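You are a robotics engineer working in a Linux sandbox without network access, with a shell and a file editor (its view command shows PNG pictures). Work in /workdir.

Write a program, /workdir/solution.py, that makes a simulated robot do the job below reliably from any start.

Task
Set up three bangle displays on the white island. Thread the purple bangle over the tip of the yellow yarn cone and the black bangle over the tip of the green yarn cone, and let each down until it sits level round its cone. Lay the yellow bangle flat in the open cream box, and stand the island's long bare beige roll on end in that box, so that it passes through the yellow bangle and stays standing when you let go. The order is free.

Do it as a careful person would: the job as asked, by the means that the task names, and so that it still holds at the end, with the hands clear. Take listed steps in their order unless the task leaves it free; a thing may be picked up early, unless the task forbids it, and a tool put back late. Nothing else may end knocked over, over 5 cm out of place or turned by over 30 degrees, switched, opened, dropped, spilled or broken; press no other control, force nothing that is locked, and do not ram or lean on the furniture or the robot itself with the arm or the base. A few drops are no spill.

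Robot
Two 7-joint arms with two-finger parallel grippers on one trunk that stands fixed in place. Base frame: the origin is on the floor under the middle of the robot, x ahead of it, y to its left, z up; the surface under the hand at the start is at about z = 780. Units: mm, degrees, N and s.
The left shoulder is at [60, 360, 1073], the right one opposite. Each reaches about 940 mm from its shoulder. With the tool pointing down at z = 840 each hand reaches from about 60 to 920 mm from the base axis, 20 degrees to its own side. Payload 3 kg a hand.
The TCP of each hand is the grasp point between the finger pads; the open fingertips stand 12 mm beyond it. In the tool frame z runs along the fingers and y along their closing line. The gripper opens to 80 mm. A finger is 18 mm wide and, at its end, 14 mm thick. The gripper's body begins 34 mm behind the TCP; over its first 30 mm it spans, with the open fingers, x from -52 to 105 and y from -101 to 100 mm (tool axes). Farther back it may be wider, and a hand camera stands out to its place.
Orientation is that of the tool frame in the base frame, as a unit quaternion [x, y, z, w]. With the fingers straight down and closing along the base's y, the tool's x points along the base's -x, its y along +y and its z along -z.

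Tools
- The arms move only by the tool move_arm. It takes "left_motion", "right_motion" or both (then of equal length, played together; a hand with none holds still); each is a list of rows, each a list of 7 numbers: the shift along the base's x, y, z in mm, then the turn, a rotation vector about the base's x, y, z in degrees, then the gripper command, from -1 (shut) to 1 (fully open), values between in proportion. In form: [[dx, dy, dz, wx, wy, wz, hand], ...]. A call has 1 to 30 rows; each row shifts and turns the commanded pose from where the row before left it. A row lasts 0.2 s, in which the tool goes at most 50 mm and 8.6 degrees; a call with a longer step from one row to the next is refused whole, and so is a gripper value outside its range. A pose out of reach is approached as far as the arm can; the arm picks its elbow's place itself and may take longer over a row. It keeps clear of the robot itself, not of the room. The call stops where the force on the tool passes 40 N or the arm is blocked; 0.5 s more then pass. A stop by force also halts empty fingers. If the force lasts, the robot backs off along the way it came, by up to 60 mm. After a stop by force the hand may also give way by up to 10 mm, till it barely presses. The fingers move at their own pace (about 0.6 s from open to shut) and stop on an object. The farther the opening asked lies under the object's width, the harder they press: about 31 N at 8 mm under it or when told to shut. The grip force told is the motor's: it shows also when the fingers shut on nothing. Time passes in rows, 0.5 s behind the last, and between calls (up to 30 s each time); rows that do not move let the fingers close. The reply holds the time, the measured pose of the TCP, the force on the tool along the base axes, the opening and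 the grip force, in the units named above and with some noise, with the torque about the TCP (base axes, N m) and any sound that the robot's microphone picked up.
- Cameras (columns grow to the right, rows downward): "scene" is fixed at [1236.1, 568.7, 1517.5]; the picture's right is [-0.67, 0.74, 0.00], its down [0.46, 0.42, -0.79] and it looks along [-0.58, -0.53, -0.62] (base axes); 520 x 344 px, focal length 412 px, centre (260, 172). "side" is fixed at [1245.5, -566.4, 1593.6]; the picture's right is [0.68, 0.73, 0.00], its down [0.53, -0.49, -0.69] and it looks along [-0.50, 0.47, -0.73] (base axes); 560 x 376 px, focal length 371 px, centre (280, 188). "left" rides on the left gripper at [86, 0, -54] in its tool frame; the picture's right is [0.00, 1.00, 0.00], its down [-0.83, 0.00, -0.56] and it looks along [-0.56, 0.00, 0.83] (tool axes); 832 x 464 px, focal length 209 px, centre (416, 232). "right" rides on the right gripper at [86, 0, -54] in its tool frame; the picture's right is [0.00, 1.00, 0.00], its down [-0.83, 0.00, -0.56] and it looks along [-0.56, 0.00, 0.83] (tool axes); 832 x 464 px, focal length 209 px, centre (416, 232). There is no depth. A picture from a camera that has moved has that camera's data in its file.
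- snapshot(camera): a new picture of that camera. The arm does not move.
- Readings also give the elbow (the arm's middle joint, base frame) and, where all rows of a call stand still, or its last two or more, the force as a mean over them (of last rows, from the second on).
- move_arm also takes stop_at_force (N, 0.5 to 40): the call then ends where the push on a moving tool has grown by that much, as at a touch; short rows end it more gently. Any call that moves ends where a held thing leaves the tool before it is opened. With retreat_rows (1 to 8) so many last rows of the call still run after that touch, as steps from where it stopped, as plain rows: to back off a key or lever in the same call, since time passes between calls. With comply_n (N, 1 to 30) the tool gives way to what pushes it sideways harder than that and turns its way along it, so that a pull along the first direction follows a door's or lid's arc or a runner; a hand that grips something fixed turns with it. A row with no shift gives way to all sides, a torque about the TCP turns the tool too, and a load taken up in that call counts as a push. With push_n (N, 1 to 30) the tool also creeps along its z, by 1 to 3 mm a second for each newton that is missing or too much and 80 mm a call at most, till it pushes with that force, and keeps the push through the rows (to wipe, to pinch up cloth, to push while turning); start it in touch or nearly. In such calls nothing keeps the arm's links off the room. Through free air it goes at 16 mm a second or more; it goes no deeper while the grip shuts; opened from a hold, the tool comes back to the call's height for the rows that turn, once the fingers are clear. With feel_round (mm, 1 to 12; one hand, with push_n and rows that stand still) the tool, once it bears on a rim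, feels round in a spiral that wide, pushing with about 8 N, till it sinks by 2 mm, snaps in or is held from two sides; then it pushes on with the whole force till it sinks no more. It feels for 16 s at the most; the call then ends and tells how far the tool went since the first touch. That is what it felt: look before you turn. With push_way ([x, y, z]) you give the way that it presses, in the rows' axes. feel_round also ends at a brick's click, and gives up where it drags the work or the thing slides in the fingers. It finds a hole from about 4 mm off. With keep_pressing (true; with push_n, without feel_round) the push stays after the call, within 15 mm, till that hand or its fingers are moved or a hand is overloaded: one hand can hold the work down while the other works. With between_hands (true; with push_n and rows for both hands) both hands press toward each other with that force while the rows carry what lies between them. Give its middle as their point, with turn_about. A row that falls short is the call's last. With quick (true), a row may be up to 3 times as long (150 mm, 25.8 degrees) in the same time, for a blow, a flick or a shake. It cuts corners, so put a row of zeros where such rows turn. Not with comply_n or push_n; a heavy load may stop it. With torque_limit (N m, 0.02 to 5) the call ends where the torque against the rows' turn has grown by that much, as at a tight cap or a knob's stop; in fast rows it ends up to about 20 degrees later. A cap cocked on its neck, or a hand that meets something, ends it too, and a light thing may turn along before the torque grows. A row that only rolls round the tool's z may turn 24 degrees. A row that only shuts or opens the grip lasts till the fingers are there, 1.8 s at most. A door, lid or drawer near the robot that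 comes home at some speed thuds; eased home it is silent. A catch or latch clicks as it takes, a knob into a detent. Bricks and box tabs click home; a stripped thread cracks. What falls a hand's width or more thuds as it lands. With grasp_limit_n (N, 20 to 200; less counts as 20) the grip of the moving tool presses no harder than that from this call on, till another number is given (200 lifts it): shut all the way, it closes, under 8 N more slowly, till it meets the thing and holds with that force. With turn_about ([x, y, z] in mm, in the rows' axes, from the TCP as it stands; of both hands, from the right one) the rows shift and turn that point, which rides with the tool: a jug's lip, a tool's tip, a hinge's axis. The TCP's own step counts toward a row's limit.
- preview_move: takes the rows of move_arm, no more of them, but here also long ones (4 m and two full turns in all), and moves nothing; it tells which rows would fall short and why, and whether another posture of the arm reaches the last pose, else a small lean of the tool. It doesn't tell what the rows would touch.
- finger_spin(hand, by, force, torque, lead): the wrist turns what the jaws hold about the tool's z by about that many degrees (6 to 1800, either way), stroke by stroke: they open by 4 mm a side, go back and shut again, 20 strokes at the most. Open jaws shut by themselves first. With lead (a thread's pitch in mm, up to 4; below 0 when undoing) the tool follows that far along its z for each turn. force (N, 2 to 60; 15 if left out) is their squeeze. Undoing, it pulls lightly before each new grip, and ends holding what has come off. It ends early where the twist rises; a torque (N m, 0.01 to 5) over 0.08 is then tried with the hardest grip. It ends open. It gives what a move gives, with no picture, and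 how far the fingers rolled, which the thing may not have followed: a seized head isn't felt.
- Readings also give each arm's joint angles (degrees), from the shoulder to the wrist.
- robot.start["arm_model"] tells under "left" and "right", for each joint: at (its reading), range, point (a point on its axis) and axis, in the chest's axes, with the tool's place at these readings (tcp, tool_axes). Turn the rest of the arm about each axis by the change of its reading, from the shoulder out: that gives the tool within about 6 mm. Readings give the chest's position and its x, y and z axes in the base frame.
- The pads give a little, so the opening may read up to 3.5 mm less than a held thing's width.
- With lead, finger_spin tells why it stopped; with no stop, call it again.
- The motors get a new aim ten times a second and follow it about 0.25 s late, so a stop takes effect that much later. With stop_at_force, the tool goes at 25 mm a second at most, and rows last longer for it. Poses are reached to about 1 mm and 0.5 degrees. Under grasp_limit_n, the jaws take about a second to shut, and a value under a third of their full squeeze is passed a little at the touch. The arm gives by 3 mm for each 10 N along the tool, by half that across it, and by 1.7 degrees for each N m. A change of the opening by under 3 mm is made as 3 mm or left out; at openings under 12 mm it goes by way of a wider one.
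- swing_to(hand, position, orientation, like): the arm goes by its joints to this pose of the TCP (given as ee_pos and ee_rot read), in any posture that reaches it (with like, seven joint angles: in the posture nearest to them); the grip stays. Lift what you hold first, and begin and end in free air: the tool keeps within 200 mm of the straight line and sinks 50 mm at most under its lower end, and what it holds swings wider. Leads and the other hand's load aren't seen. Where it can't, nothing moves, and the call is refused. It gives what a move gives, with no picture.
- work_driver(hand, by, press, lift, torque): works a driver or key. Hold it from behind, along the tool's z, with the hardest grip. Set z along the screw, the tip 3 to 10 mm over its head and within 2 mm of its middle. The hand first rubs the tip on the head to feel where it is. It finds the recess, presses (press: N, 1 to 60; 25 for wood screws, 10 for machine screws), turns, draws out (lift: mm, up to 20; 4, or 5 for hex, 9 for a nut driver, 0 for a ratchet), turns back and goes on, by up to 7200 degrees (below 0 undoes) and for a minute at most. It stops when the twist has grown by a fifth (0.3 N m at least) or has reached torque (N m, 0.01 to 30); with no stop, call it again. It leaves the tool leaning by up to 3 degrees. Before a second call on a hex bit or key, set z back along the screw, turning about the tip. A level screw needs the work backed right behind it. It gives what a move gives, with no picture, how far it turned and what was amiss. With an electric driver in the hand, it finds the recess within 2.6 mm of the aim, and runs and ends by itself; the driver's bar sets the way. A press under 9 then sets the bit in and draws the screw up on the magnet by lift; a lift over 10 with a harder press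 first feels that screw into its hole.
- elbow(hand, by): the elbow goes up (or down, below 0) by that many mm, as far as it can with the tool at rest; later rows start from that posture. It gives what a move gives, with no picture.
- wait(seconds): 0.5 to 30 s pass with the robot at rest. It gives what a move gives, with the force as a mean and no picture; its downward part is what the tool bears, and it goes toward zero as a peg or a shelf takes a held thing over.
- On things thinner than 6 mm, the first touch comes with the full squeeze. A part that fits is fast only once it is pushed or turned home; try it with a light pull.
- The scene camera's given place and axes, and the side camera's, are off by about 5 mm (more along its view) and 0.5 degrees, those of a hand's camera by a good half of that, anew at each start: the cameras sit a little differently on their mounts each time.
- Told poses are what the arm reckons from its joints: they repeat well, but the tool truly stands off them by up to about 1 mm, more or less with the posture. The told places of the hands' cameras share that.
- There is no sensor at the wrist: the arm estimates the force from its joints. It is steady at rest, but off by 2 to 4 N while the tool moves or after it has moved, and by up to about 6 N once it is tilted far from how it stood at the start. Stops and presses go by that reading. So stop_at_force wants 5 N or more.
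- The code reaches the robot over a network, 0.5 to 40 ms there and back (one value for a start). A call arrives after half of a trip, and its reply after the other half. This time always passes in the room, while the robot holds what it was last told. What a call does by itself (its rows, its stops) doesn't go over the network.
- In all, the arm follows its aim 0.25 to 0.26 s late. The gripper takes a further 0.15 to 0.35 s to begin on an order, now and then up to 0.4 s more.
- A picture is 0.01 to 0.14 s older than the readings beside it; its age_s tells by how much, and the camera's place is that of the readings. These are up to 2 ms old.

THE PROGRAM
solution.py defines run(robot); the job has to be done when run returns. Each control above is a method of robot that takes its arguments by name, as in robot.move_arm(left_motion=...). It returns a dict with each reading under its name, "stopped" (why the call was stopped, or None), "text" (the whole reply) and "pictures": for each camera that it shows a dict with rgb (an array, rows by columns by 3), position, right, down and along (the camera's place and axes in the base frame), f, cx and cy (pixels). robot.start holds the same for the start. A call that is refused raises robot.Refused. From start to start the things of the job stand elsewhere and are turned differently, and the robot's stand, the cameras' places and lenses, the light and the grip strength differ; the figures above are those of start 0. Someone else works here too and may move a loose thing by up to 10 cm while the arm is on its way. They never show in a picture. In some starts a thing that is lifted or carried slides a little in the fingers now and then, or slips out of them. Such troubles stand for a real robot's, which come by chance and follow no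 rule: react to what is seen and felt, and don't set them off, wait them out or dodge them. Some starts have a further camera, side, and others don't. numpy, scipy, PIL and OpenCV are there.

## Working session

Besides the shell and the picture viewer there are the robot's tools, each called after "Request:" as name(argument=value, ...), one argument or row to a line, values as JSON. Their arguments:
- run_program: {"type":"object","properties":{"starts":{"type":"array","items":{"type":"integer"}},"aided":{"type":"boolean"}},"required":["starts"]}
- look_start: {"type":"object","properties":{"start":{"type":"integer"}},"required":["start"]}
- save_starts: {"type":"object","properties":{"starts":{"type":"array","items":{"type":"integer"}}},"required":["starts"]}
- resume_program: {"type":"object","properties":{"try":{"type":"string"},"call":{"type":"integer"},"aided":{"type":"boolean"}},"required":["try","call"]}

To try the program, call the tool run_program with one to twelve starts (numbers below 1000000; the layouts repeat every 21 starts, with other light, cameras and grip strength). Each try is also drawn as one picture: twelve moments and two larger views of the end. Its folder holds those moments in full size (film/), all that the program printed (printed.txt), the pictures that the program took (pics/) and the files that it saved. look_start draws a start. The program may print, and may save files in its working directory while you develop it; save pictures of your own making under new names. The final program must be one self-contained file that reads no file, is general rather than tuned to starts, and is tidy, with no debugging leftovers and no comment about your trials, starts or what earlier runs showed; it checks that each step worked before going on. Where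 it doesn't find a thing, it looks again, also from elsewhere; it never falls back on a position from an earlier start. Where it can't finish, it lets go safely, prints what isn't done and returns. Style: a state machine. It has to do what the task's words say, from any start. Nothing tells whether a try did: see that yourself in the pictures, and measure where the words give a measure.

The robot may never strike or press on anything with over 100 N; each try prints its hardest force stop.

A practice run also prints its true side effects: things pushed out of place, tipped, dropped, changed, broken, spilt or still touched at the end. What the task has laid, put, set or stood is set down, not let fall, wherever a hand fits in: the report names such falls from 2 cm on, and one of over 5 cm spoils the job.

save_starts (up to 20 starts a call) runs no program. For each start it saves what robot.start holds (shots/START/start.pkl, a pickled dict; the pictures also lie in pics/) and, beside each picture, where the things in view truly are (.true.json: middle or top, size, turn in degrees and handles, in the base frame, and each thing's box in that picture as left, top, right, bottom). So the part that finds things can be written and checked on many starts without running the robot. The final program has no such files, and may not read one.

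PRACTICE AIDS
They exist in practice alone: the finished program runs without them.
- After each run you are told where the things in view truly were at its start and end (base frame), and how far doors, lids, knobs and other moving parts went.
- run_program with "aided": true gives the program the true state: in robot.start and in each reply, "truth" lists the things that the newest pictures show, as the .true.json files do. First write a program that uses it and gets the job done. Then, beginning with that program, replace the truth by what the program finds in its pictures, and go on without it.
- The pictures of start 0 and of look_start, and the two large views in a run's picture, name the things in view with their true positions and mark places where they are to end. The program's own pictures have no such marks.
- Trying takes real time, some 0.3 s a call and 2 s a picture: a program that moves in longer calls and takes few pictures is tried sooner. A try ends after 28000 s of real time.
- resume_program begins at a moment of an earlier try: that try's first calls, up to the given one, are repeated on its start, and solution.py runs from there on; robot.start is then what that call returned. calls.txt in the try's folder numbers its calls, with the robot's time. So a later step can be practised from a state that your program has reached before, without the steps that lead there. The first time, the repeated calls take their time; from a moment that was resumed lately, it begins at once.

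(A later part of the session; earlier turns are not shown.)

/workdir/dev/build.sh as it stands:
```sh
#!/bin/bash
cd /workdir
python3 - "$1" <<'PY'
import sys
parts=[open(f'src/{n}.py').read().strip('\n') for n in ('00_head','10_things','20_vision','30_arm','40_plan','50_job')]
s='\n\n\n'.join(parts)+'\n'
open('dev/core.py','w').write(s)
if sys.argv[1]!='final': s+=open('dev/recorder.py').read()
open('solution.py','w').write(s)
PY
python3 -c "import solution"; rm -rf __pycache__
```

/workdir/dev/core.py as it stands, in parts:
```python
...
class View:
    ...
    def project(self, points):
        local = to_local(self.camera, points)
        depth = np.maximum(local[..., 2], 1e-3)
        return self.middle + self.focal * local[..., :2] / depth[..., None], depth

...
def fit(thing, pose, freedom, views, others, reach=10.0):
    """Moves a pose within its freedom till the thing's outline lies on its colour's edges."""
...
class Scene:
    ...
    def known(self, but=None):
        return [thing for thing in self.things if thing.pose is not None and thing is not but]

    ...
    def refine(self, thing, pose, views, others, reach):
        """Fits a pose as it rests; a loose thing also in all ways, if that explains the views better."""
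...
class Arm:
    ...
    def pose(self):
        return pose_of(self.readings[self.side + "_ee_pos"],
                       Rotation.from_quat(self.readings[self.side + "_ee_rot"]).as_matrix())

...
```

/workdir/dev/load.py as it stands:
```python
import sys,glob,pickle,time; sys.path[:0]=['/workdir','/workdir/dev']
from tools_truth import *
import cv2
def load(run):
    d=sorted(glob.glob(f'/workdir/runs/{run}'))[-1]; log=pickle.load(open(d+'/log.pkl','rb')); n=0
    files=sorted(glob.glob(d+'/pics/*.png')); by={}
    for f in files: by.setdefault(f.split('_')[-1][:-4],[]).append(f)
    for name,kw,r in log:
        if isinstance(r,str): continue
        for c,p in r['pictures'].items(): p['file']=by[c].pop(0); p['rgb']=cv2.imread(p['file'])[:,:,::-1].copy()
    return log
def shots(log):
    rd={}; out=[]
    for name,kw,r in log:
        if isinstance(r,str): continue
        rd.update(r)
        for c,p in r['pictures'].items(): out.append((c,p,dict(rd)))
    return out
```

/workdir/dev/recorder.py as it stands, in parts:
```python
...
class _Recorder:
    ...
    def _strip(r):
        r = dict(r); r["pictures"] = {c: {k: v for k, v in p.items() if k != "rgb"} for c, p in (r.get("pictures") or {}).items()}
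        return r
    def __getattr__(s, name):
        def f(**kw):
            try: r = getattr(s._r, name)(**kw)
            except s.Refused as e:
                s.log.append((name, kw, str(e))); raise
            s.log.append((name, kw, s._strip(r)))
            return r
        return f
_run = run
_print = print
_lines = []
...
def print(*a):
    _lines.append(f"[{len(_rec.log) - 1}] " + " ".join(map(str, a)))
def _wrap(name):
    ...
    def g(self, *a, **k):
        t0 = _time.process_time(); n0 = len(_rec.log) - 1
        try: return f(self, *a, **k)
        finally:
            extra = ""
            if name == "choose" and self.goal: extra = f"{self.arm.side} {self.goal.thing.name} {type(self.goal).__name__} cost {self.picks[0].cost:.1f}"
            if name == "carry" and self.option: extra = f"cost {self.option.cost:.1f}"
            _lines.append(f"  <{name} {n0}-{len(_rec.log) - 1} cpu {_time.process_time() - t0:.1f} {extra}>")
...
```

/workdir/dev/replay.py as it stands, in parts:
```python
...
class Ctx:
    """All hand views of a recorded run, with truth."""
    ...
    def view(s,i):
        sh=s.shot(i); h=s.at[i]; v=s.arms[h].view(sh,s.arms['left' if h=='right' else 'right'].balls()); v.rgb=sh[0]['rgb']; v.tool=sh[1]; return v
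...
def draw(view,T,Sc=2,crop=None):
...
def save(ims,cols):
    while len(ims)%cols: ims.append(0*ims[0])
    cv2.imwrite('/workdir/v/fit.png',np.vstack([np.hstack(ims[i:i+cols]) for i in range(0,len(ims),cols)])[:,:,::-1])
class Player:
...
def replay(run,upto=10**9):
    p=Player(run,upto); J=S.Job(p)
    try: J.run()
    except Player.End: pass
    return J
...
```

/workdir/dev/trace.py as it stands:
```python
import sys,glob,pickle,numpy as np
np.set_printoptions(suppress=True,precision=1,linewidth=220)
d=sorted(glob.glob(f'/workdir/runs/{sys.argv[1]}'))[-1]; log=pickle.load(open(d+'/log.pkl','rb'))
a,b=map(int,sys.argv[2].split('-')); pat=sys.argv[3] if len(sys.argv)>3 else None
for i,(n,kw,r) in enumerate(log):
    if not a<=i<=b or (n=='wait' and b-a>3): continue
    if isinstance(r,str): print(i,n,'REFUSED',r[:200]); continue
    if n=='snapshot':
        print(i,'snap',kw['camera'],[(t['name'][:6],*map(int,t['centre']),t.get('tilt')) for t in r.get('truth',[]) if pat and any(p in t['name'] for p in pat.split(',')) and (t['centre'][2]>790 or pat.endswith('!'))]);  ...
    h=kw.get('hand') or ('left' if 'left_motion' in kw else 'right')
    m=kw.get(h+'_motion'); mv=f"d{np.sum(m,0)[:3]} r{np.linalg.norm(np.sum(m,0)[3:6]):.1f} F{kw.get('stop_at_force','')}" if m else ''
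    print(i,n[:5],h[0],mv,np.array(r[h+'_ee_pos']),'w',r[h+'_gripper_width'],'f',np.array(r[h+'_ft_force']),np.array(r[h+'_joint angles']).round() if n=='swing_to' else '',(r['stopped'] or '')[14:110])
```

Request:
run_program(
  starts=[65,66,67,68,69,70],
  aided=true,
)

```text
start 65: the program ran to its end; ended at 430 s after 303 calls; force stops 0; side effects: none; picture: runs/012_start65/film.png
truly, at the start (base frame, mm): bangle middle [644.0, 268.0, 788.0], turned -34.0 degrees; yarn cone middle [915.0, 216.0, 847.0], turned 154.0 degrees; bangle middle [748.0, -354.0, 788.0], turned -119.0 degrees; yarn cone middle [742.0, -197.0, 847.0], turned -148.0 degrees; bangle middle [696.0, 90.0, 788.0], turned -139.0 degrees; small gift box middle [635.0, -55.0, 802.0], turned -90.0 degrees; bracelet roll middle [517.0, -141.0, 801.0], turned -102.0 degrees; bangle middle [538.0, -400.0, 788.0], turned -90.0 degrees; snap press lever middle [888.0, -590.0, 1100.0], turned to -0.0 degrees (shut 0.0, open 48.0)
truly, at the end (base frame, mm): bangle middle [915.0, 216.0, 876.0], turned -41.0 degrees; yarn cone middle [915.0, 216.0, 847.0], turned 154.0 degrees; bangle middle [743.0, -197.0, 876.0], turned -132.0 degrees; yarn cone middle [742.0, -197.0, 847.0], turned -147.0 degrees; bangle middle [636.0, -56.0, 792.0], turned 146.0 degrees; small gift box middle [635.0, -55.0, 802.0], turned -90.0 degrees; bracelet roll middle [636.0, -55.0, 919.0], turned 125.0 degrees; snap press lever middle [888.0, -590.0, 1100.0], turned to -0.0 degrees (shut 0.0, open 48.0)
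truly, parts that move: snap press lever turns from 0 (shut) to 48 (open) degrees: -0 at the start, -0 to -0 on the way, -0 at the end; snap press ram slides from 0 (shut) to 40 (open) mm: -0 at the start, -0 to -0 on the way, -0 at the end; island bracelet drawer slides from 0 (shut) to 336 (open) mm: 0 at the start, 0 to 0 on the way, 0 at the end; island shell drawer slides from 0 (shut) to 336 (open) mm: 0 at the start, 0 to 0 on the way, 0 at the end; hat stretcher crank turns from 0 (shut) to 360 (open) degrees: 0 at the start, 0 to 0 on the way, 0 at the end; island ribbon drawer slides from 0 (shut) to 336 (open) mm: 0 at the start, 0 to 0 on the way, 0 at the end; hat stretcher block slides from -22 (shut) to 0 (open) mm: 0 at the start, 0 to 0 on the way, 0 at the end
[45] Setback: the purple bangle is not in the left hand.
[189] Setback: the cream roll is not in the right hand.
[280] Setback: what is left cannot be seen or reached.
[303] Not done: the yellow bangle flat in the box.
[303] Not done: the roll on end in the box, through the yellow bangle.

start 66: the program ran to its end; ended at 278 s after 201 calls; force stops 0; side effects: none; picture: runs/012_start66/film.png
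truly, at the start (base frame, mm): bangle middle [680.0, 394.0, 788.0], turned -95.0 degrees; yarn cone middle [668.0, 95.0, 847.0], turned -178.0 degrees; bangle middle [608.0, -545.0, 788.0], turned -75.0 degrees; yarn cone middle [759.0, -84.0, 847.0], turned -48.0 degrees; bangle middle [731.0, 207.0, 788.0], turned 23.0 degrees; small gift box middle [781.0, 43.0, 802.0], turned 95.0 degrees; bracelet roll middle [509.0, -100.0, 801.0], turned -90.0 degrees; bangle middle [529.0, -400.0, 788.0], turned -90.0 degrees; island bracelet drawer middle [616.0, 358.0, 653.0], slid to 0.0 (shut 0.0, open 336.0)
truly, at the end (base frame, mm): bangle middle [669.0, 94.0, 878.0], turned -143.0 degrees; yarn cone middle [669.0, 94.0, 847.0], turned -178.0 degrees; bangle middle [759.0, -84.0, 876.0], turned -49.0 degrees; yarn cone middle [759.0, -84.0, 847.0], turned -48.0 degrees; bangle middle [807.0, 112.0, 792.0], turned 110.0 degrees; small gift box middle [809.0, 111.0, 802.0], turned 95.0 degrees; bracelet roll middle [814.0, 110.0, 919.0], turned 103.0 degrees; snap press lever middle [888.0, -590.0, 1100.0], turned to -0.0 degrees (shut 0.0, open 48.0)
truly, parts that move: island bracelet drawer slides from 0 (shut) to 336 (open) mm: 0 at the start, 0 to 0 on the way, 0 at the end; snap press lever turns from 0 (shut) to 48 (open) degrees: -0 at the start, -0 to -0 on the way, -0 at the end; snap press ram slides from 0 (shut) to 40 (open) mm: -0 at the start, -0 to -0 on the way, -0 at the end; island shell drawer slides from 0 (shut) to 336 (open) mm: 0 at the start, 0 to 0 on the way, 0 at the end; island ribbon drawer slides from 0 (shut) to 336 (open) mm: 0 at the start, 0 to 0 on the way, 0 at the end; hat stretcher crank turns from 0 (shut) to 360 (open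) degrees: 0 at the start, 0 to 0 on the way, 0 at the end

start 67: the program ran to its end; ended at 328 s after 231 calls; force stops 0; side effects: none; picture: runs/012_start67/film.png
truly, at the start (base frame, mm): bangle middle [668.0, 462.0, 788.0], turned 159.0 degrees; yarn cone middle [833.0, 14.0, 847.0], turned 22.0 degrees; bangle middle [858.0, -336.0, 788.0], turned 24.0 degrees; yarn cone middle [662.0, -153.0, 847.0], turned 44.0 degrees; bangle middle [645.0, 147.0, 788.0], turned -40.0 degrees; small gift box middle [692.0, -15.0, 802.0], turned 104.0 degrees; bracelet roll middle [550.0, -50.0, 801.0], turned -90.0 degrees; bangle middle [570.0, -350.0, 788.0], turned -90.0 degrees
truly, at the end (base frame, mm): bangle middle [833.0, 14.0, 876.0], turned 82.0 degrees; yarn cone middle [833.0, 14.0, 847.0], turned 22.0 degrees; bangle middle [662.0, -153.0, 878.0], turned 52.0 degrees; yarn cone middle [662.0, -153.0, 847.0], turned 44.0 degrees; bangle middle [690.0, -18.0, 792.0], turned -70.0 degrees; small gift box middle [692.0, -15.0, 802.0], turned 104.0 degrees; bracelet roll middle [689.0, -19.0, 919.0], turned -26.0 degrees
truly, parts that move: snap press lever turns from 0 (shut) to 48 (open) degrees: -0 at the start, -0 to -0 on the way, -0 at the end; snap press ram slides from 0 (shut) to 40 (open) mm: -0 at the start, -0 to -0 on the way, -0 at the end; island bracelet drawer slides from 0 (shut) to 336 (open) mm: 0 at the start, 0 to 0 on the way, 0 at the end; island shell drawer slides from 0 (shut) to 336 (open) mm: 0 at the start, 0 to 0 on the way, 0 at the end; hat stretcher crank turns from 0 (shut) to 360 (open) degrees: 0 at the start, 0 to 0 on the way, 0 at the end; hat stretcher block slides from -22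 (shut) to 0 (open) mm: 0 at the start, 0 to 0 on the way, 0 at the end; hat stretcher nut slides from -1 (shut) to 26 (open) mm: 0 at the start, 0 to 0 on the way, 0 at the end; island ribbon drawer slides from 0 (shut) to 336 (open) mm: 0 at the start, 0 to 0 on the way, 0 at the end
[74] Setback: the black bangle is not in the right hand.

start 68: the program ran to its end; ended at 272 s after 188 calls; force stops 0; side effects: none; picture: runs/012_start68/film.png
truly, at the start (base frame, mm): bangle middle [804.0, 259.0, 788.0], turned -73.0 degrees; yarn cone middle [788.0, -8.0, 847.0], turned 179.0 degrees; bangle middle [735.0, -445.0, 788.0], turned 41.0 degrees; yarn cone middle [856.0, -113.0, 847.0], turned 84.0 degrees; bangle middle [506.0, 290.0, 788.0], turned -115.0 degrees; small gift box middle [660.0, -66.0, 802.0], turned 11.0 degrees; bracelet roll middle [507.0, -56.0, 801.0], turned -75.0 degrees; bangle middle [580.0, -359.0, 788.0], turned -90.0 degrees; earring holder middle [948.0, -210.0, 800.0], turned -100.0 degrees; snap press lever middle [888.0, -590.0, 1100.0], turned to -0.0 degrees (shut 0.0, open 48.0); hat stretcher crank middle [977.0, -345.0, 812.0], turned to 0.0 degrees (shut 0.0, open 360.0); leather tab middle [730.0, -570.0, 782.0], turned -84.0 degrees
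truly, at the end (base frame, mm): bangle middle [788.0, -9.0, 876.0], turned -135.0 degrees; yarn cone middle [788.0, -9.0, 847.0], turned -180.0 degrees; bangle middle [857.0, -113.0, 877.0], turned -138.0 degrees; yarn cone middle [857.0, -113.0, 847.0], turned 86.0 degrees; bangle middle [661.0, -66.0, 792.0], turned -168.0 degrees; small gift box middle [660.0, -66.0, 802.0], turned 11.0 degrees; bracelet roll middle [664.0, -64.0, 919.0], turned 128.0 degrees; snap press lever middle [888.0, -590.0, 1100.0], turned to -0.0 degrees (shut 0.0, open 48.0)
truly, parts that move: snap press lever turns from 0 (shut) to 48 (open) degrees: -0 at the start, -0 to -0 on the way, -0 at the end; hat stretcher crank turns from 0 (shut) to 360 (open) degrees: 0 at the start, 0 to 0 on the way, 0 at the end; snap press ram slides from 0 (shut) to 40 (open) mm: -0 at the start, -0 to -0 on the way, -0 at the end; island bracelet drawer slides from 0 (shut) to 336 (open) mm: 0 at the start, 0 to 0 on the way, 0 at the end; island shell drawer slides from 0 (shut) to 336 (open) mm: 0 at the start, 0 to 0 on the way, 0 at the end; island ribbon drawer slides from 0 (shut) to 336 (open) mm: 0 at the start, 0 to 0 on the way, 0 at the end; hat stretcher block slides from -22 (shut) to 0 (open) mm: 0 at the start, 0 to 0 on the way, 0 at the end

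start 69: the program ran to its end; ended at 334 s after 245 calls; force stops 0; side effects: none; picture: runs/012_start69/film.png
truly, at the start (base frame, mm): bangle middle [684.0, 309.0, 788.0], turned 151.0 degrees; yarn cone middle [780.0, 194.0, 847.0], turned 87.0 degrees; bangle middle [790.0, -428.0, 788.0], turned 80.0 degrees; yarn cone middle [920.0, -412.0, 847.0], turned -50.0 degrees; bangle middle [654.0, 129.0, 788.0], turned 20.0 degrees; small gift box middle [671.0, -208.0, 802.0], turned -28.0 degrees; bracelet roll middle [573.0, -16.0, 801.0], turned 175.0 degrees; bangle middle [490.0, -400.0, 788.0], turned -90.0 degrees
truly, at the end (base frame, mm): bangle middle [780.0, 194.0, 876.0], turned 146.0 degrees; yarn cone middle [780.0, 194.0, 847.0], turned 86.0 degrees; bangle middle [920.0, -412.0, 879.0], turned 107.0 degrees; yarn cone middle [920.0, -412.0, 847.0], turned -50.0 degrees; bangle middle [669.0, -208.0, 792.0], turned -38.0 degrees; small gift box middle [671.0, -208.0, 802.0], turned -28.0 degrees; bracelet roll middle [669.0, -207.0, 919.0], turned 71.0 degrees; snap press lever middle [888.0, -590.0, 1100.0], turned to -0.0 degrees (shut 0.0, open 48.0)
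truly, parts that move: snap press lever turns from 0 (shut) to 48 (open) degrees: -0 at the start, -0 to -0 on the way, -0 at the end; snap press ram slides from 0 (shut) to 40 (open) mm: -0 at the start, -0 to -0 on the way, -0 at the end; island bracelet drawer slides from 0 (shut) to 336 (open) mm: 0 at the start, 0 to 0 on the way, 0 at the end; island shell drawer slides from 0 (shut) to 336 (open) mm: 0 at the start, 0 to 0 on the way, 0 at the end; hat stretcher crank turns from 0 (shut) to 360 (open) degrees: 0 at the start, 0 to 0 on the way, 0 at the end; island ribbon drawer slides from 0 (shut) to 336 (open) mm: 0 at the start, 0 to 0 on the way, 0 at the end; hat stretcher block slides from -22 (shut) to 0 (open) mm: 0 at the start, 0 to 0 on the way, 0 at the end; hat stretcher nut slides from -1 (shut) to 26 (open) mm: 0 at the start, 0 to 0 on the way, 0 at the end
[76] Setback: the black bangle is not in the right hand.

start 70: the program ran to its end; ended at 375 s after 263 calls; force stops 0; side effects: none; picture: runs/012_start70/film.png
truly, at the start (base frame, mm): bangle middle [684.0, 97.0, 788.0], turned 71.0 degrees; yarn cone middle [802.0, -144.0, 847.0], turned -164.0 degrees; bangle middle [661.0, -305.0, 788.0], turned 116.0 degrees; yarn cone middle [861.0, -428.0, 847.0], turned 15.0 degrees; bangle middle [612.0, 210.0, 788.0], turned 8.0 degrees; small gift box middle [852.0, 11.0, 802.0], turned -9.0 degrees; bracelet roll middle [565.0, -150.0, 801.0], turned -90.0 degrees; bangle middle [585.0, -450.0, 788.0], turned -90.0 degrees
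truly, at the end (base frame, mm): bangle middle [802.0, -144.0, 878.0], turned -19.0 degrees; yarn cone middle [802.0, -144.0, 847.0], turned -164.0 degrees; bangle middle [861.0, -428.0, 878.0], turned -38.0 degrees; yarn cone middle [861.0, -428.0, 847.0], turned 15.0 degrees; bangle middle [631.0, 141.0, 788.0], turned 9.0 degrees; small gift box middle [852.0, 11.0, 802.0], turned -9.0 degrees; bracelet roll middle [565.0, -150.0, 801.0], turned -90.0 degrees
truly, parts that move: snap press lever turns from 0 (shut) to 48 (open) degrees: -0 at the start, -0 to -0 on the way, -0 at the end; snap press ram slides from 0 (shut) to 40 (open) mm: -0 at the start, -0 to -0 on the way, -0 at the end; island bracelet drawer slides from 0 (shut) to 336 (open) mm: 0 at the start, 0 to 0 on the way, 0 at the end; island shell drawer slides from 0 (shut) to 336 (open) mm: 0 at the start, 0 to 0 on the way, 0 at the end; hat stretcher crank turns from 0 (shut) to 360 (open) degrees: 0 at the start, 0 to 0 on the way, 0 at the end; island ribbon drawer slides from 0 (shut) to 336 (open) mm: 0 at the start, 0 to 0 on the way, 0 at the end; hat stretcher block slides from -22 (shut) to 0 (open) mm: 0 at the start, 0 to 0 on the way, 0 at the end; hat stretcher nut slides from -1 (shut) to 26 (open) mm: 0 at the start, 0 to 0 on the way, 0 at the end
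[151] Setback: the yellow bangle did not go down into its place.
[184] Setback: there is no clear way for the left arm.
[241] Setback: the left hand stopped short of its aim.
[263] Not done: the yellow bangle flat in the box.
[263] Not done: the roll on end in the box, through the yellow bangle.
```

```bash
cd /workdir && for r in 65 70; do echo == $r; awk '{printf "%s ", $0} END{print ""}' runs/012_start$r/states.txt | sed 's/cpu [0-9.]* //g; s/  */ /g'; done; python3 dev/trace.py 012_start70 135-160 'bangle'
```

```text
== 65
 <begin 0-2 > <survey 2-28 > <choose 28-28 left purple bangle OnCone cost 1.5> <reach 28-41 > <grasp 41-45 > [45] Setback: the purple bangle is not in the left hand. <recover 45-50 > <survey 50-73 > <choose 73-73 left purple bangle OnCone cost 1.6> <reach 73-86 > <grasp 86-90 > <carry 90-92 cost 2.6> <lower 92-99 > <release 99-109 > <choose 109-109 right black bangle OnCone cost 1.7> <reach 109-123 > <grasp 123-127 > <carry 127-129 cost 2.0> <lower 129-136 > <release 136-147 > <choose 147-147 right yellow bangle InBox cost 1.1> <reach 147-156 > <grasp 156-160 > <carry 160-163 cost 3.0> <lower 163-170 > <release 170-177 > <choose 177-177 right cream roll Standing cost 0.5> <reach 177-187 > <grasp 187-189 > [189] Setback: the cream roll is not in the right hand. <recover 189-195 > <survey 195-215 > <choose 215-215 right cream roll Standing cost 0.8> <reach 215-225 > <grasp 225-227 > <carry 227-234 cost 1.1> <lower 234-244 > <release 244-257 > <choose 257-257 right cream roll Standing cost 0.8> <survey 257-280 > <choose 280-280 right cream roll Standing cost 0.8> [280] Setback: what is left cannot be seen or reached. <recover 280-281 > <survey 281-303 > <choose 303-303 right cream roll Standing cost 0.8> <finish 303-303 > [303] Done: the purple bangle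 level round the yellow cone. [303] Done: the black bangle level round the green cone. [303] Not done: the yellow bangle flat in the box. [303] Not done: the roll on end in the box, through the yellow bangle. 
== 70
 <begin 0-2 > <survey 2-26 > <choose 26-26 left purple bangle OnCone cost 1.7> <reach 26-38 > <grasp 38-42 > <carry 42-45 cost 2.6> <lower 45-52 > <release 52-59 > <choose 59-59 right black bangle OnCone cost 1.7> <reach 59-73 > <grasp 73-77 > <carry 77-81 cost 2.0> <lower 81-91 > <release 91-99 > <choose 99-99 left yellow bangle InBox cost 1.4> <reach 99-108 > <grasp 108-112 > <carry 112-115 cost 5.2> <lower 115-151 > [151] Setback: the yellow bangle did not go down into its place. <recover 151-153 > <carry 153-156 cost 1.6> <lower 156-163 > <release 163-169 > <choose 169-169 left yellow bangle InBox cost 1.2> <reach 169-180 > <grasp 180-184 > <carry 184-184 cost 1.6> [184] Setback: there is no clear way for the left arm. <recover 184-186 > <carry 186-188 cost 0.6> <lower 188-195 > <release 195-202 > <choose 202-202 left yellow bangle InBox cost 1.6> <reach 202-210 > <grasp 210-214 > <carry 214-216 cost 5.1> <lower 216-241 > [241] Setback: the left hand stopped short of its aim. <recover 241-243 > <carry 243-247 cost 1.6> <lower 247-254 > <release 254-263 > <choose 263-263 left yellow bangle OnIsland cost 1.6> <finish 263-263 > [263] Done: the purple bangle level round the yellow cone. [263] Done: the black bangle level round the green cone. [263] Not done: the yellow bangle flat in the box. [263] Not done: the roll on end in the box, through the yellow bangle. 
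136 snap left [('bangle', 802, -144, 878, 1), ('bangle', 861, -428, 878, 1), ('bangle', 849, 12, 844, 5)]
137 move_ l d[  2.1  -1.3 -71. ] r0.2 F5 [847.4  12.3 854.9] w 34.6 f [-1.   1.1 -1. ]  
138 move_ l d[  2.1  -1.3 -71. ] r0.2 F7 [846.   12.8 834.1] w 34.6 f [-0.5  1.1  0.7]  
139 move_ l d[ 0.   0.  20.8] r0.0 F [845.9  12.2 856. ] w 34.6 f [ 0.6  0.8 -0.3]  
140 move_ l d[ 3.6 -1.2 -1.1] r0.3 F6 [848.   13.5 854.8] w 34.6 f [-1.2  0.7  0.3]  
142 snap left [('bangle', 802, -144, 878, 1), ('bangle', 861, -428, 878, 1), ('bangle', 850, 13, 843, 5)]
143 move_ l d[ 1.5 -2.   1.1] r0.4 F6 [847.9  13.1 854. ] w 34.6 f [-1.4  0.6 -0.4]  
145 snap left [('bangle', 802, -144, 878, 1), ('bangle', 861, -428, 878, 1), ('bangle', 850, 13, 843, 5)]
146 move_ l d[ 1.6 -2.1  1.1] r0.4 F6 [847.8  13.2 854.9] w 34.6 f [-1.4  0.6 -1. ]  
148 snap left [('bangle', 802, -144, 878, 1), ('bangle', 861, -428, 878, 1), ('bangle', 850, 13, 844, 5)]
149 move_ l d[  1.5  -2.  -70.8] r0.3 F5 [845.7  13.1 836.5] w 34.6 f [0.3 1.6 0.6]  
150 move_ l d[  3.6  -2.  -52.4] r0.2 F7 [845.2  13.4 825.9] w 34.6 f [ 1.3  1.3 -1. ]  
151 move_ l d[ 0.   0.  29.2] r0.0 F [844.6  13.8 854.6] w 34.6 f [-0.4  1.2 -0.4]  
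153 move_ l d[  0.   0. 110.] r0.0 F10 [844.3  13.5 964.1] w 34.6 f [ 0.2 -0.2  0. ]  
154 swing l  [ 844.8   11.2 1043.5] w 34.6 f [ 0.2  1.2 -1.2] [  22.   59.    7.   37.   -9.   64. -168.] 
155 swing l  [788.4  46.2 967.5] w 34.6 f [ 0.9  2.3 -0.9] [  22.   41.    2.   79.   -5.   41. -171.] 
156 swing l  [661.  144.1 895.8] w 34.6 f [-1.1  0.2 -0.7] [  24.   24.   -4.  120.    1.   20. -176.] 
158 snap left [('bangle', 802, -144, 878, 1), ('bangle', 861, -428, 878, 1), ('bangle', 663, 144, 885, 5)]
159 move_ l d[-0.1  0.2  0.3] r0.2 F [661.  145.1 895.5] w 35.0 f [-0.2  0.8 -0.5]  
160 move_ l d[  0.   -0.7 -69.4] r0.2 F6 [660.8 143.7 825.9] w 35.0 f [ 0.3  1.1 -0.1]  
```

```bash
cd /workdir && python3 dev/trace.py 012_start70 112-137 'xx'; python3 dev/trace.py 012_start70 214-241 'xx'; python3 - <<'E'
import pickle
log=pickle.load(open('/workdir/runs/012_start70/log.pkl','rb'))
for i in (137,138,149): print(log[i][2]['text'][:900]); print()
print(log[0][2]['arm_model']['left']['range'])
E
```

```text
112 snap left []
113 swing l  [ 757.2  103.7 1049.9] w 34.2 f [ 0.2  1.6 -2. ] [  19.   27.    4.   91.  -22.   46. -119.] 
114 swing l  [ 823.3   16.9 1218.9] w 34.2 f [2.3 1.5 0.9] [  21.   36.    7.   58.  -11.   49. -166.] 
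115 swing l  [849.8   9.9 932.6] w 34.2 f [0.9 1.  0.4] [  21.   62.    7.   49.  -13.   48. -165.] 
117 snap left []
118 move_ l d[ 0.1  0.8 -0.1] r0.3 F [849.8  10.1 932.7] w 34.6 f [0.9 1.8 0.6]  
119 move_ l d[ -0.    0.6 -75. ] r0.3 F6 [849.9  11.2 857.5] w 34.6 f [-0.6  2.4 -1. ]  
121 snap left []
122 move_ l d[-0.2 -0.3 -2.8] r5.7 F6 [848.3  11.8 855.2] w 34.6 f [ 0.   0.9 -0.4]  
124 snap left []
125 move_ l d[  1.1  -0.1 -71.7] r1.0 F5 [846.4  12.2 831.5] w 34.6 f [-0.2  0.  -1.2]  
126 move_ l d[  3.1  -1.3 -47.7] r0.7 F7 [845.2  13.  820.2] w 34.6 f [-0.5  0.6 -0.8]  
127 move_ l d[ 0.   0.  34.6] r0.0 F [844.5  12.8 854.4] w 34.6 f [ 0.4  0.3 -0.8]  
128 move_ l d[ 5.  -1.9  0.4] r0.5 F6 [846.7  12.3 854.3] w 34.6 f [-0.5  0.6 -1.5]  
130 snap left []
131 move_ l d[ 2.9 -1.1  0.3] r0.4 F6 [846.5  12.4 855. ] w 34.6 f [-0.3  1.1 -0.9]  
133 snap left []
134 move_ l d[ 2.7 -1.2 -0.4] r0.1 F6 [847.4  12.2 855.2] w 34.6 f [-1.1  1.4 -0.1]  
136 snap left []
137 move_ l d[  2.1  -1.3 -71. ] r0.2 F5 [847.4  12.3 854.9] w 34.6 f [-1.   1.1 -1. ]  
214 snap left []
215 swing l  [790.3  77.8 923. ] w 36.5 f [-1.1  1.4 -0.4] [  18.   42.    4.   86.  -11.   31. -164.] 
216 swing l  [849.8  11.2 933. ] w 36.5 f [-0.3  1.   0.4] [  24.   62.   -0.   48.   -4.   49. -169.] 
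218 snap left []
219 move_ l d[ 0.1 -0.3 -0. ] r0.2 F [850.   10.3 932.9] w 36.5 f [ 0.   1.1 -0.1]  
220 move_ l d[ -0.1   0.7 -74.9] r0.3 F6 [850.1  11.5 858.2] w 36.9 f [ 0.9  0.8 -1.6]  
222 snap left []
223 move_ l d[-0.6 -0.6 -3.5] r5.4 F6 [849.   11.2 856.5] w 36.9 f [ 0.1  0.9 -0.9]  
225 snap left []
226 move_ l d[  0.6  -0.2 -71.9] r1.1 F5 [847.1  12.1 834.8] w 36.9 f [ 0.3  0.2 -0.6]  
227 move_ l d[  2.4  -1.2 -50.7] r0.9 F7 [844.7  12.6 822.5] w 36.9 f [-0.7  0.5 -0.4]  
228 move_ l d[ 0.   0.  32.6] r0.0 F [844.8  12.4 855.9] w 36.9 f [ 0.4  2.5 -1.8]  
229 move_ l d[ 4.7 -1.5 -0.8] r0.5 F6 [847.1  12.2 855.6] w 36.9 f [ 0.   1.1 -2. ]  
231 snap left []
232 move_ l d[ 2.2 -1.  -0.3] r0.5 F6 [846.   12.6 856.4] w 36.9 f [ 1.5  2.1 -0.2]  
234 snap left []
235 move_ l d[ 3.2 -1.4  0.1] r0.5 F6 [846.5  12.5 855.6] w 36.9 f [ 0.7  1.  -1.2]  
237 snap left []
238 move_ l d[  3.2  -1.4 -71.1] r0.3 F5 [844.5  12.6 834.5] w 37.2 f [-0.4  0.7 -0.5]  
239 move_ l d[  5.1  -1.5 -50.3] r0.2 F7 [843.2  13.5 822.6] w 37.6 f [-0.5 -0.3 -0.9]  
240 move_ l d[ 0.   0.  32.6] r0.0 F [843.1  13.5 854.6] w 37.6 f [ 0.9 -0.9 -0.9]  
241 move_ l d[ 6.5 -2.4  0.6] r0.2 F6 [845.9  12.6 855.8] w 37.6 f [-0.3 -0.3 -0.7]  
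t: 186.2
left_ee_pos: [847.4, 12.3, 854.9]
left_ee_rot: [0.981, -0.13, 0.142, 0.021]
left_ft_force: [-1.0, 1.1, -1.0]
left_moment: [-0.2, -0.27, 0.05]
left_gripper_width: 34.6
left_finger_force: 0.1
left_joint angles: [24.9, 79.7, -2.6, 25.4, 0.1, 58.6, -170.3]
left_elbow: [357.1, 225.9, 1047.8]
left hand out of reach, approached as far as the arm can: row 1 (row 1: the arm is stretched; short by 4.0 mm and 0.0 degrees)
right_ee_pos: [539.9, -420.4, 1290.4]
right_ee_rot: [0.957, 0.0, 0.292, -0.002]
right_ft_force: [2.6, 0.9, -1.3]
right_moment: [-0.1, 0.07, -0.03]
right_gripper_width: 80.2
right_finger_force: 0.0
right_joint angles: [19.7, -34.7, -21.9, 129.4, -14.1, 49.6, -176.5]
right_elbow: [-40.0, -428.1, 1376.0]
left joints allow a turn about the tool's z of: [40.0, -290.0]
chest position: [-0.0, 0.1, 1073.1]
chest axes: [[1.0, 0.0, 0.0], [0.0, 1.0, 0.0], [0.0, 0.0, 1.0]]

t: 188.5
left_ee_pos: [846.0, 12.8, 834.1]
left_ee_rot: [0.981, -0.13, 0.143, 0.021]
left_ft_force: [-0.5, 1.1, 0.7]
left_moment: [-0.1, -0.12, -0.01]
left_gripper_width: 34.6
left_finger_force: 0.0
left_joint angles: [25.0, 81.4, -2.8, 25.4, 0.2, 56.9, -170.3]
left_elbow: [355.9, 225.9, 1039.0]
left hand out of reach, approached as far as the arm can: row 8 (row 8: the arm is stretched; short by 4.0 mm and 0.0 degrees)
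right_ee_pos: [539.9, -420.4, 1290.4]
right_ee_rot: [0.957, 0.0, 0.292, -0.002]
right_ft_force: [2.5, 0.8, -1.1]
right_moment: [-0.11, 0.03, -0.13]
right_gripper_width: 80.2
right_finger_force: 0.0
right_joint angles: [19.7, -34.7, -21.9, 129.4, -14.1, 49.6, -176.5]
right_elbow: [-40.0, -428.1, 1376.0]
left joints allow a turn about the tool's z of: [40.0, -290.0]
chest position: [-0.0, 0.1, 1073.1]
chest axes: [[1.0, 0.0, 0.0], [0.0, 1.0, 0.0], [0.0, 0.0, 1.0]]

t: 198.2
left_ee_pos: [845.7, 13.1, 836.5]
left_ee_rot: [0.981, -0.129, 0.142, 0.02]
left_ft_force: [0.3, 1.6, 0.6]
left_moment: [-0.22, 0.0, 0.09]
left_gripper_width: 34.6
left_finger_force: 0.1
left_joint angles: [22.2, 78.8, 6.6, 29.8, -10.4, 55.4, -167.6]
left_elbow: [358.0, 227.9, 1054.0]
left hand out of reach, approached as far as the arm can: row 7 (row 7: the arm is stretched; short by 4.0 mm and 0.0 degrees)
right_ee_pos: [540.0, -420.3, 1290.5]
right_ee_rot: [0.957, 0.0, 0.292, -0.002]
right_ft_force: [1.2, 0.9, -0.5]
right_moment: [-0.06, 0.15, -0.08]
right_gripper_width: 80.2
right_finger_force: 0.0
right_joint angles: [19.8, -34.7, -21.9, 129.3, -14.1, 49.6, -176.5]
right_elbow: [-39.2, -428.1, 1376.0]
left joints allow a turn about the tool's z of: [40.0, -290.0]
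chest position: [-0.0, 0.1, 1073.1]
chest axes: [[1.0, 0.0, 0.0], [0.0, 1.0, 0.0], [0.0, 0.0, 1.0]]

[[-164.0, 164.0], [-99.0, 99.0], [-164.0, 164.0], [6.0, 174.0], [-164.0, 164.0], [-33.0, 179.0], [-209.0, 119.0]]
```

```bash
cd /workdir && cat > /tmp/a.py <<'E'
from replay import *
J=replay('012_start65',257)
C=Ctx('012_start65')
idx=[k for k,c in C.at.items() if c in('left','right') and 257<k<=280]
V=[C.view(k) for k in idx]
sc=J.scene
for t in sc.things: print(t.name, None if t.pose is None else t.place)
for t in (sc.box,sc.roll,sc.bangles[2]):
    f=sc.refine(t,t.pose,V,sc.known(but=t),10); print(t.name,f.pose[:3,3],f.support,f.seen,[ (round(g.support,2),g.seen) for g in [S.fit(t,t.pose,S.SLIDE,[v],sc.known(but=t)) for v in V]])
ims=[]
for v in V:
    u=v.project(sc.box.place)[0]; x,y=np.clip(u,[60,60],[772,404]).astype(int)
    ims.append(draw(v,sc.known(),3,(x-60,y-60,x+60,y+60)))
save(ims,3)
E
PYTHONPATH=dev python3 /tmp/a.py
```

```text
Traceback (most recent call last):
  File "/tmp/a.py", line 1, in <module>
    from replay import *
  File "/workdir/dev/replay.py", line 2, in <module>
    import numpy as np, cv2, time, importlib
ModuleNotFoundError: No module named 'cv2'
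```

View /workdir/v/fit.png

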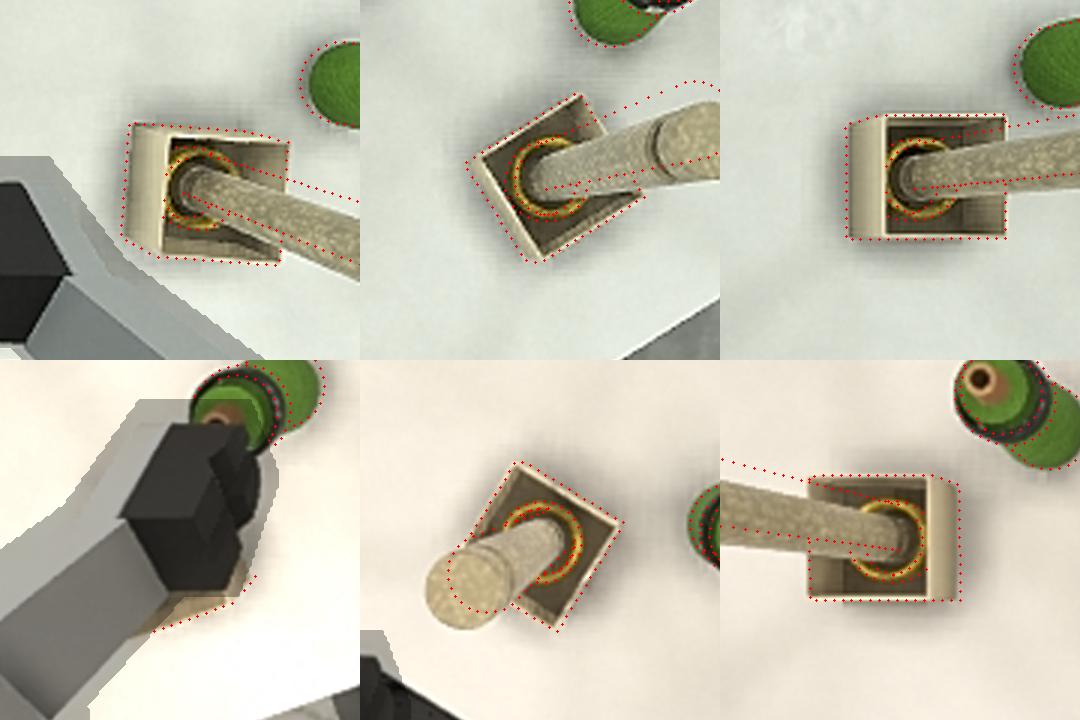

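```bash
cd /workdir && python3 - <<'E'
p='dev/recorder.py'; s=open(p).read()
s=s.replace("""            s.log.append((name, kw, s._strip(r)))
            return r
""","""            s.log.append((name, kw, s._strip(r)))
            if name == "snapshot" and _now: s.log[-1][2]["belief"] = _belief(*_now)
            return r
""")
s=s.replace("""_run = run
""","""def _belief(job, state):
    a = job.arm
    return dict(state=state, poses={t.name: None if t.pose is None else t.pose.copy() for t in job.scene.things}, side=a.side,
                load=a.load and a.load.name, in_hand=a.in_hand, grip=job.grip and tuple(job.grip), goal=job.goal and (type(job.goal).__name__, job.goal.thing.name))
_now = None
_run = run
""")
s=s.replace("""        t0 = _time.process_time(); n0""","""        global _now
        _now = (self, name)
        t0 = _time.process_time(); n0""")
open(p,'w').write(s)
E
dev/build.sh; cat > /tmp/b.py <<'E'
import os,sys,pickle
from replay import *
import solution
for run in ['011_start64']+[f'012_start{i}' for i in range(65,71)]:
    p=Player(run); os.chdir('/tmp'); solution._lines.clear(); solution._now=None
    solution._print=lambda *a:None
    solution.run(p); new=pickle.load(open('/tmp/log.pkl','rb')); old=pickle.load(open(f'/workdir/runs/{run}/log.pkl','rb'))
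    print(run,len(new),len(old))
    if len(new)==len(old):
        for a,b in zip(old,new):
            if a[0]=='snapshot': a[2]['belief']=b[2]['belief']
        pickle.dump(old,open(f'/workdir/runs/{run}/log.pkl','wb'))
log=pickle.load(open('/workdir/runs/012_start65/log.pkl','rb'))
print(log[90][2]['truth'][:3])
E
dev/py /tmp/b.py
```

```text
011_start64 185 185
012_start65 304 304
012_start66 202 202
012_start67 232 232
012_start68 189 189
012_start69 246 246
012_start70 264 264
[{'name': 'bangle', 'centre': [635.0, 237.0, 899.0], 'size': [78.0, 78.0, 16.0], 'yaw': -73.0, 'tilt': 0, 'foot_top_z': [890.0, 907.0]}, {'name': 'yarn cone', 'centre': [915.0, 216.0, 847.0], 'size': [78.0, 78.0, 135.0], 'yaw': 154.0, 'tilt': 0, 'foot_top_z': [780.0, 915.0]}, {'name': 'bangle', 'centre': [748.0, -354.0, 788.0], 'size': [78.0, 78.0, 16.0], 'yaw': -119.0, 'tilt': 0, 'foot_top_z': [780.0, 796.0]}]
```

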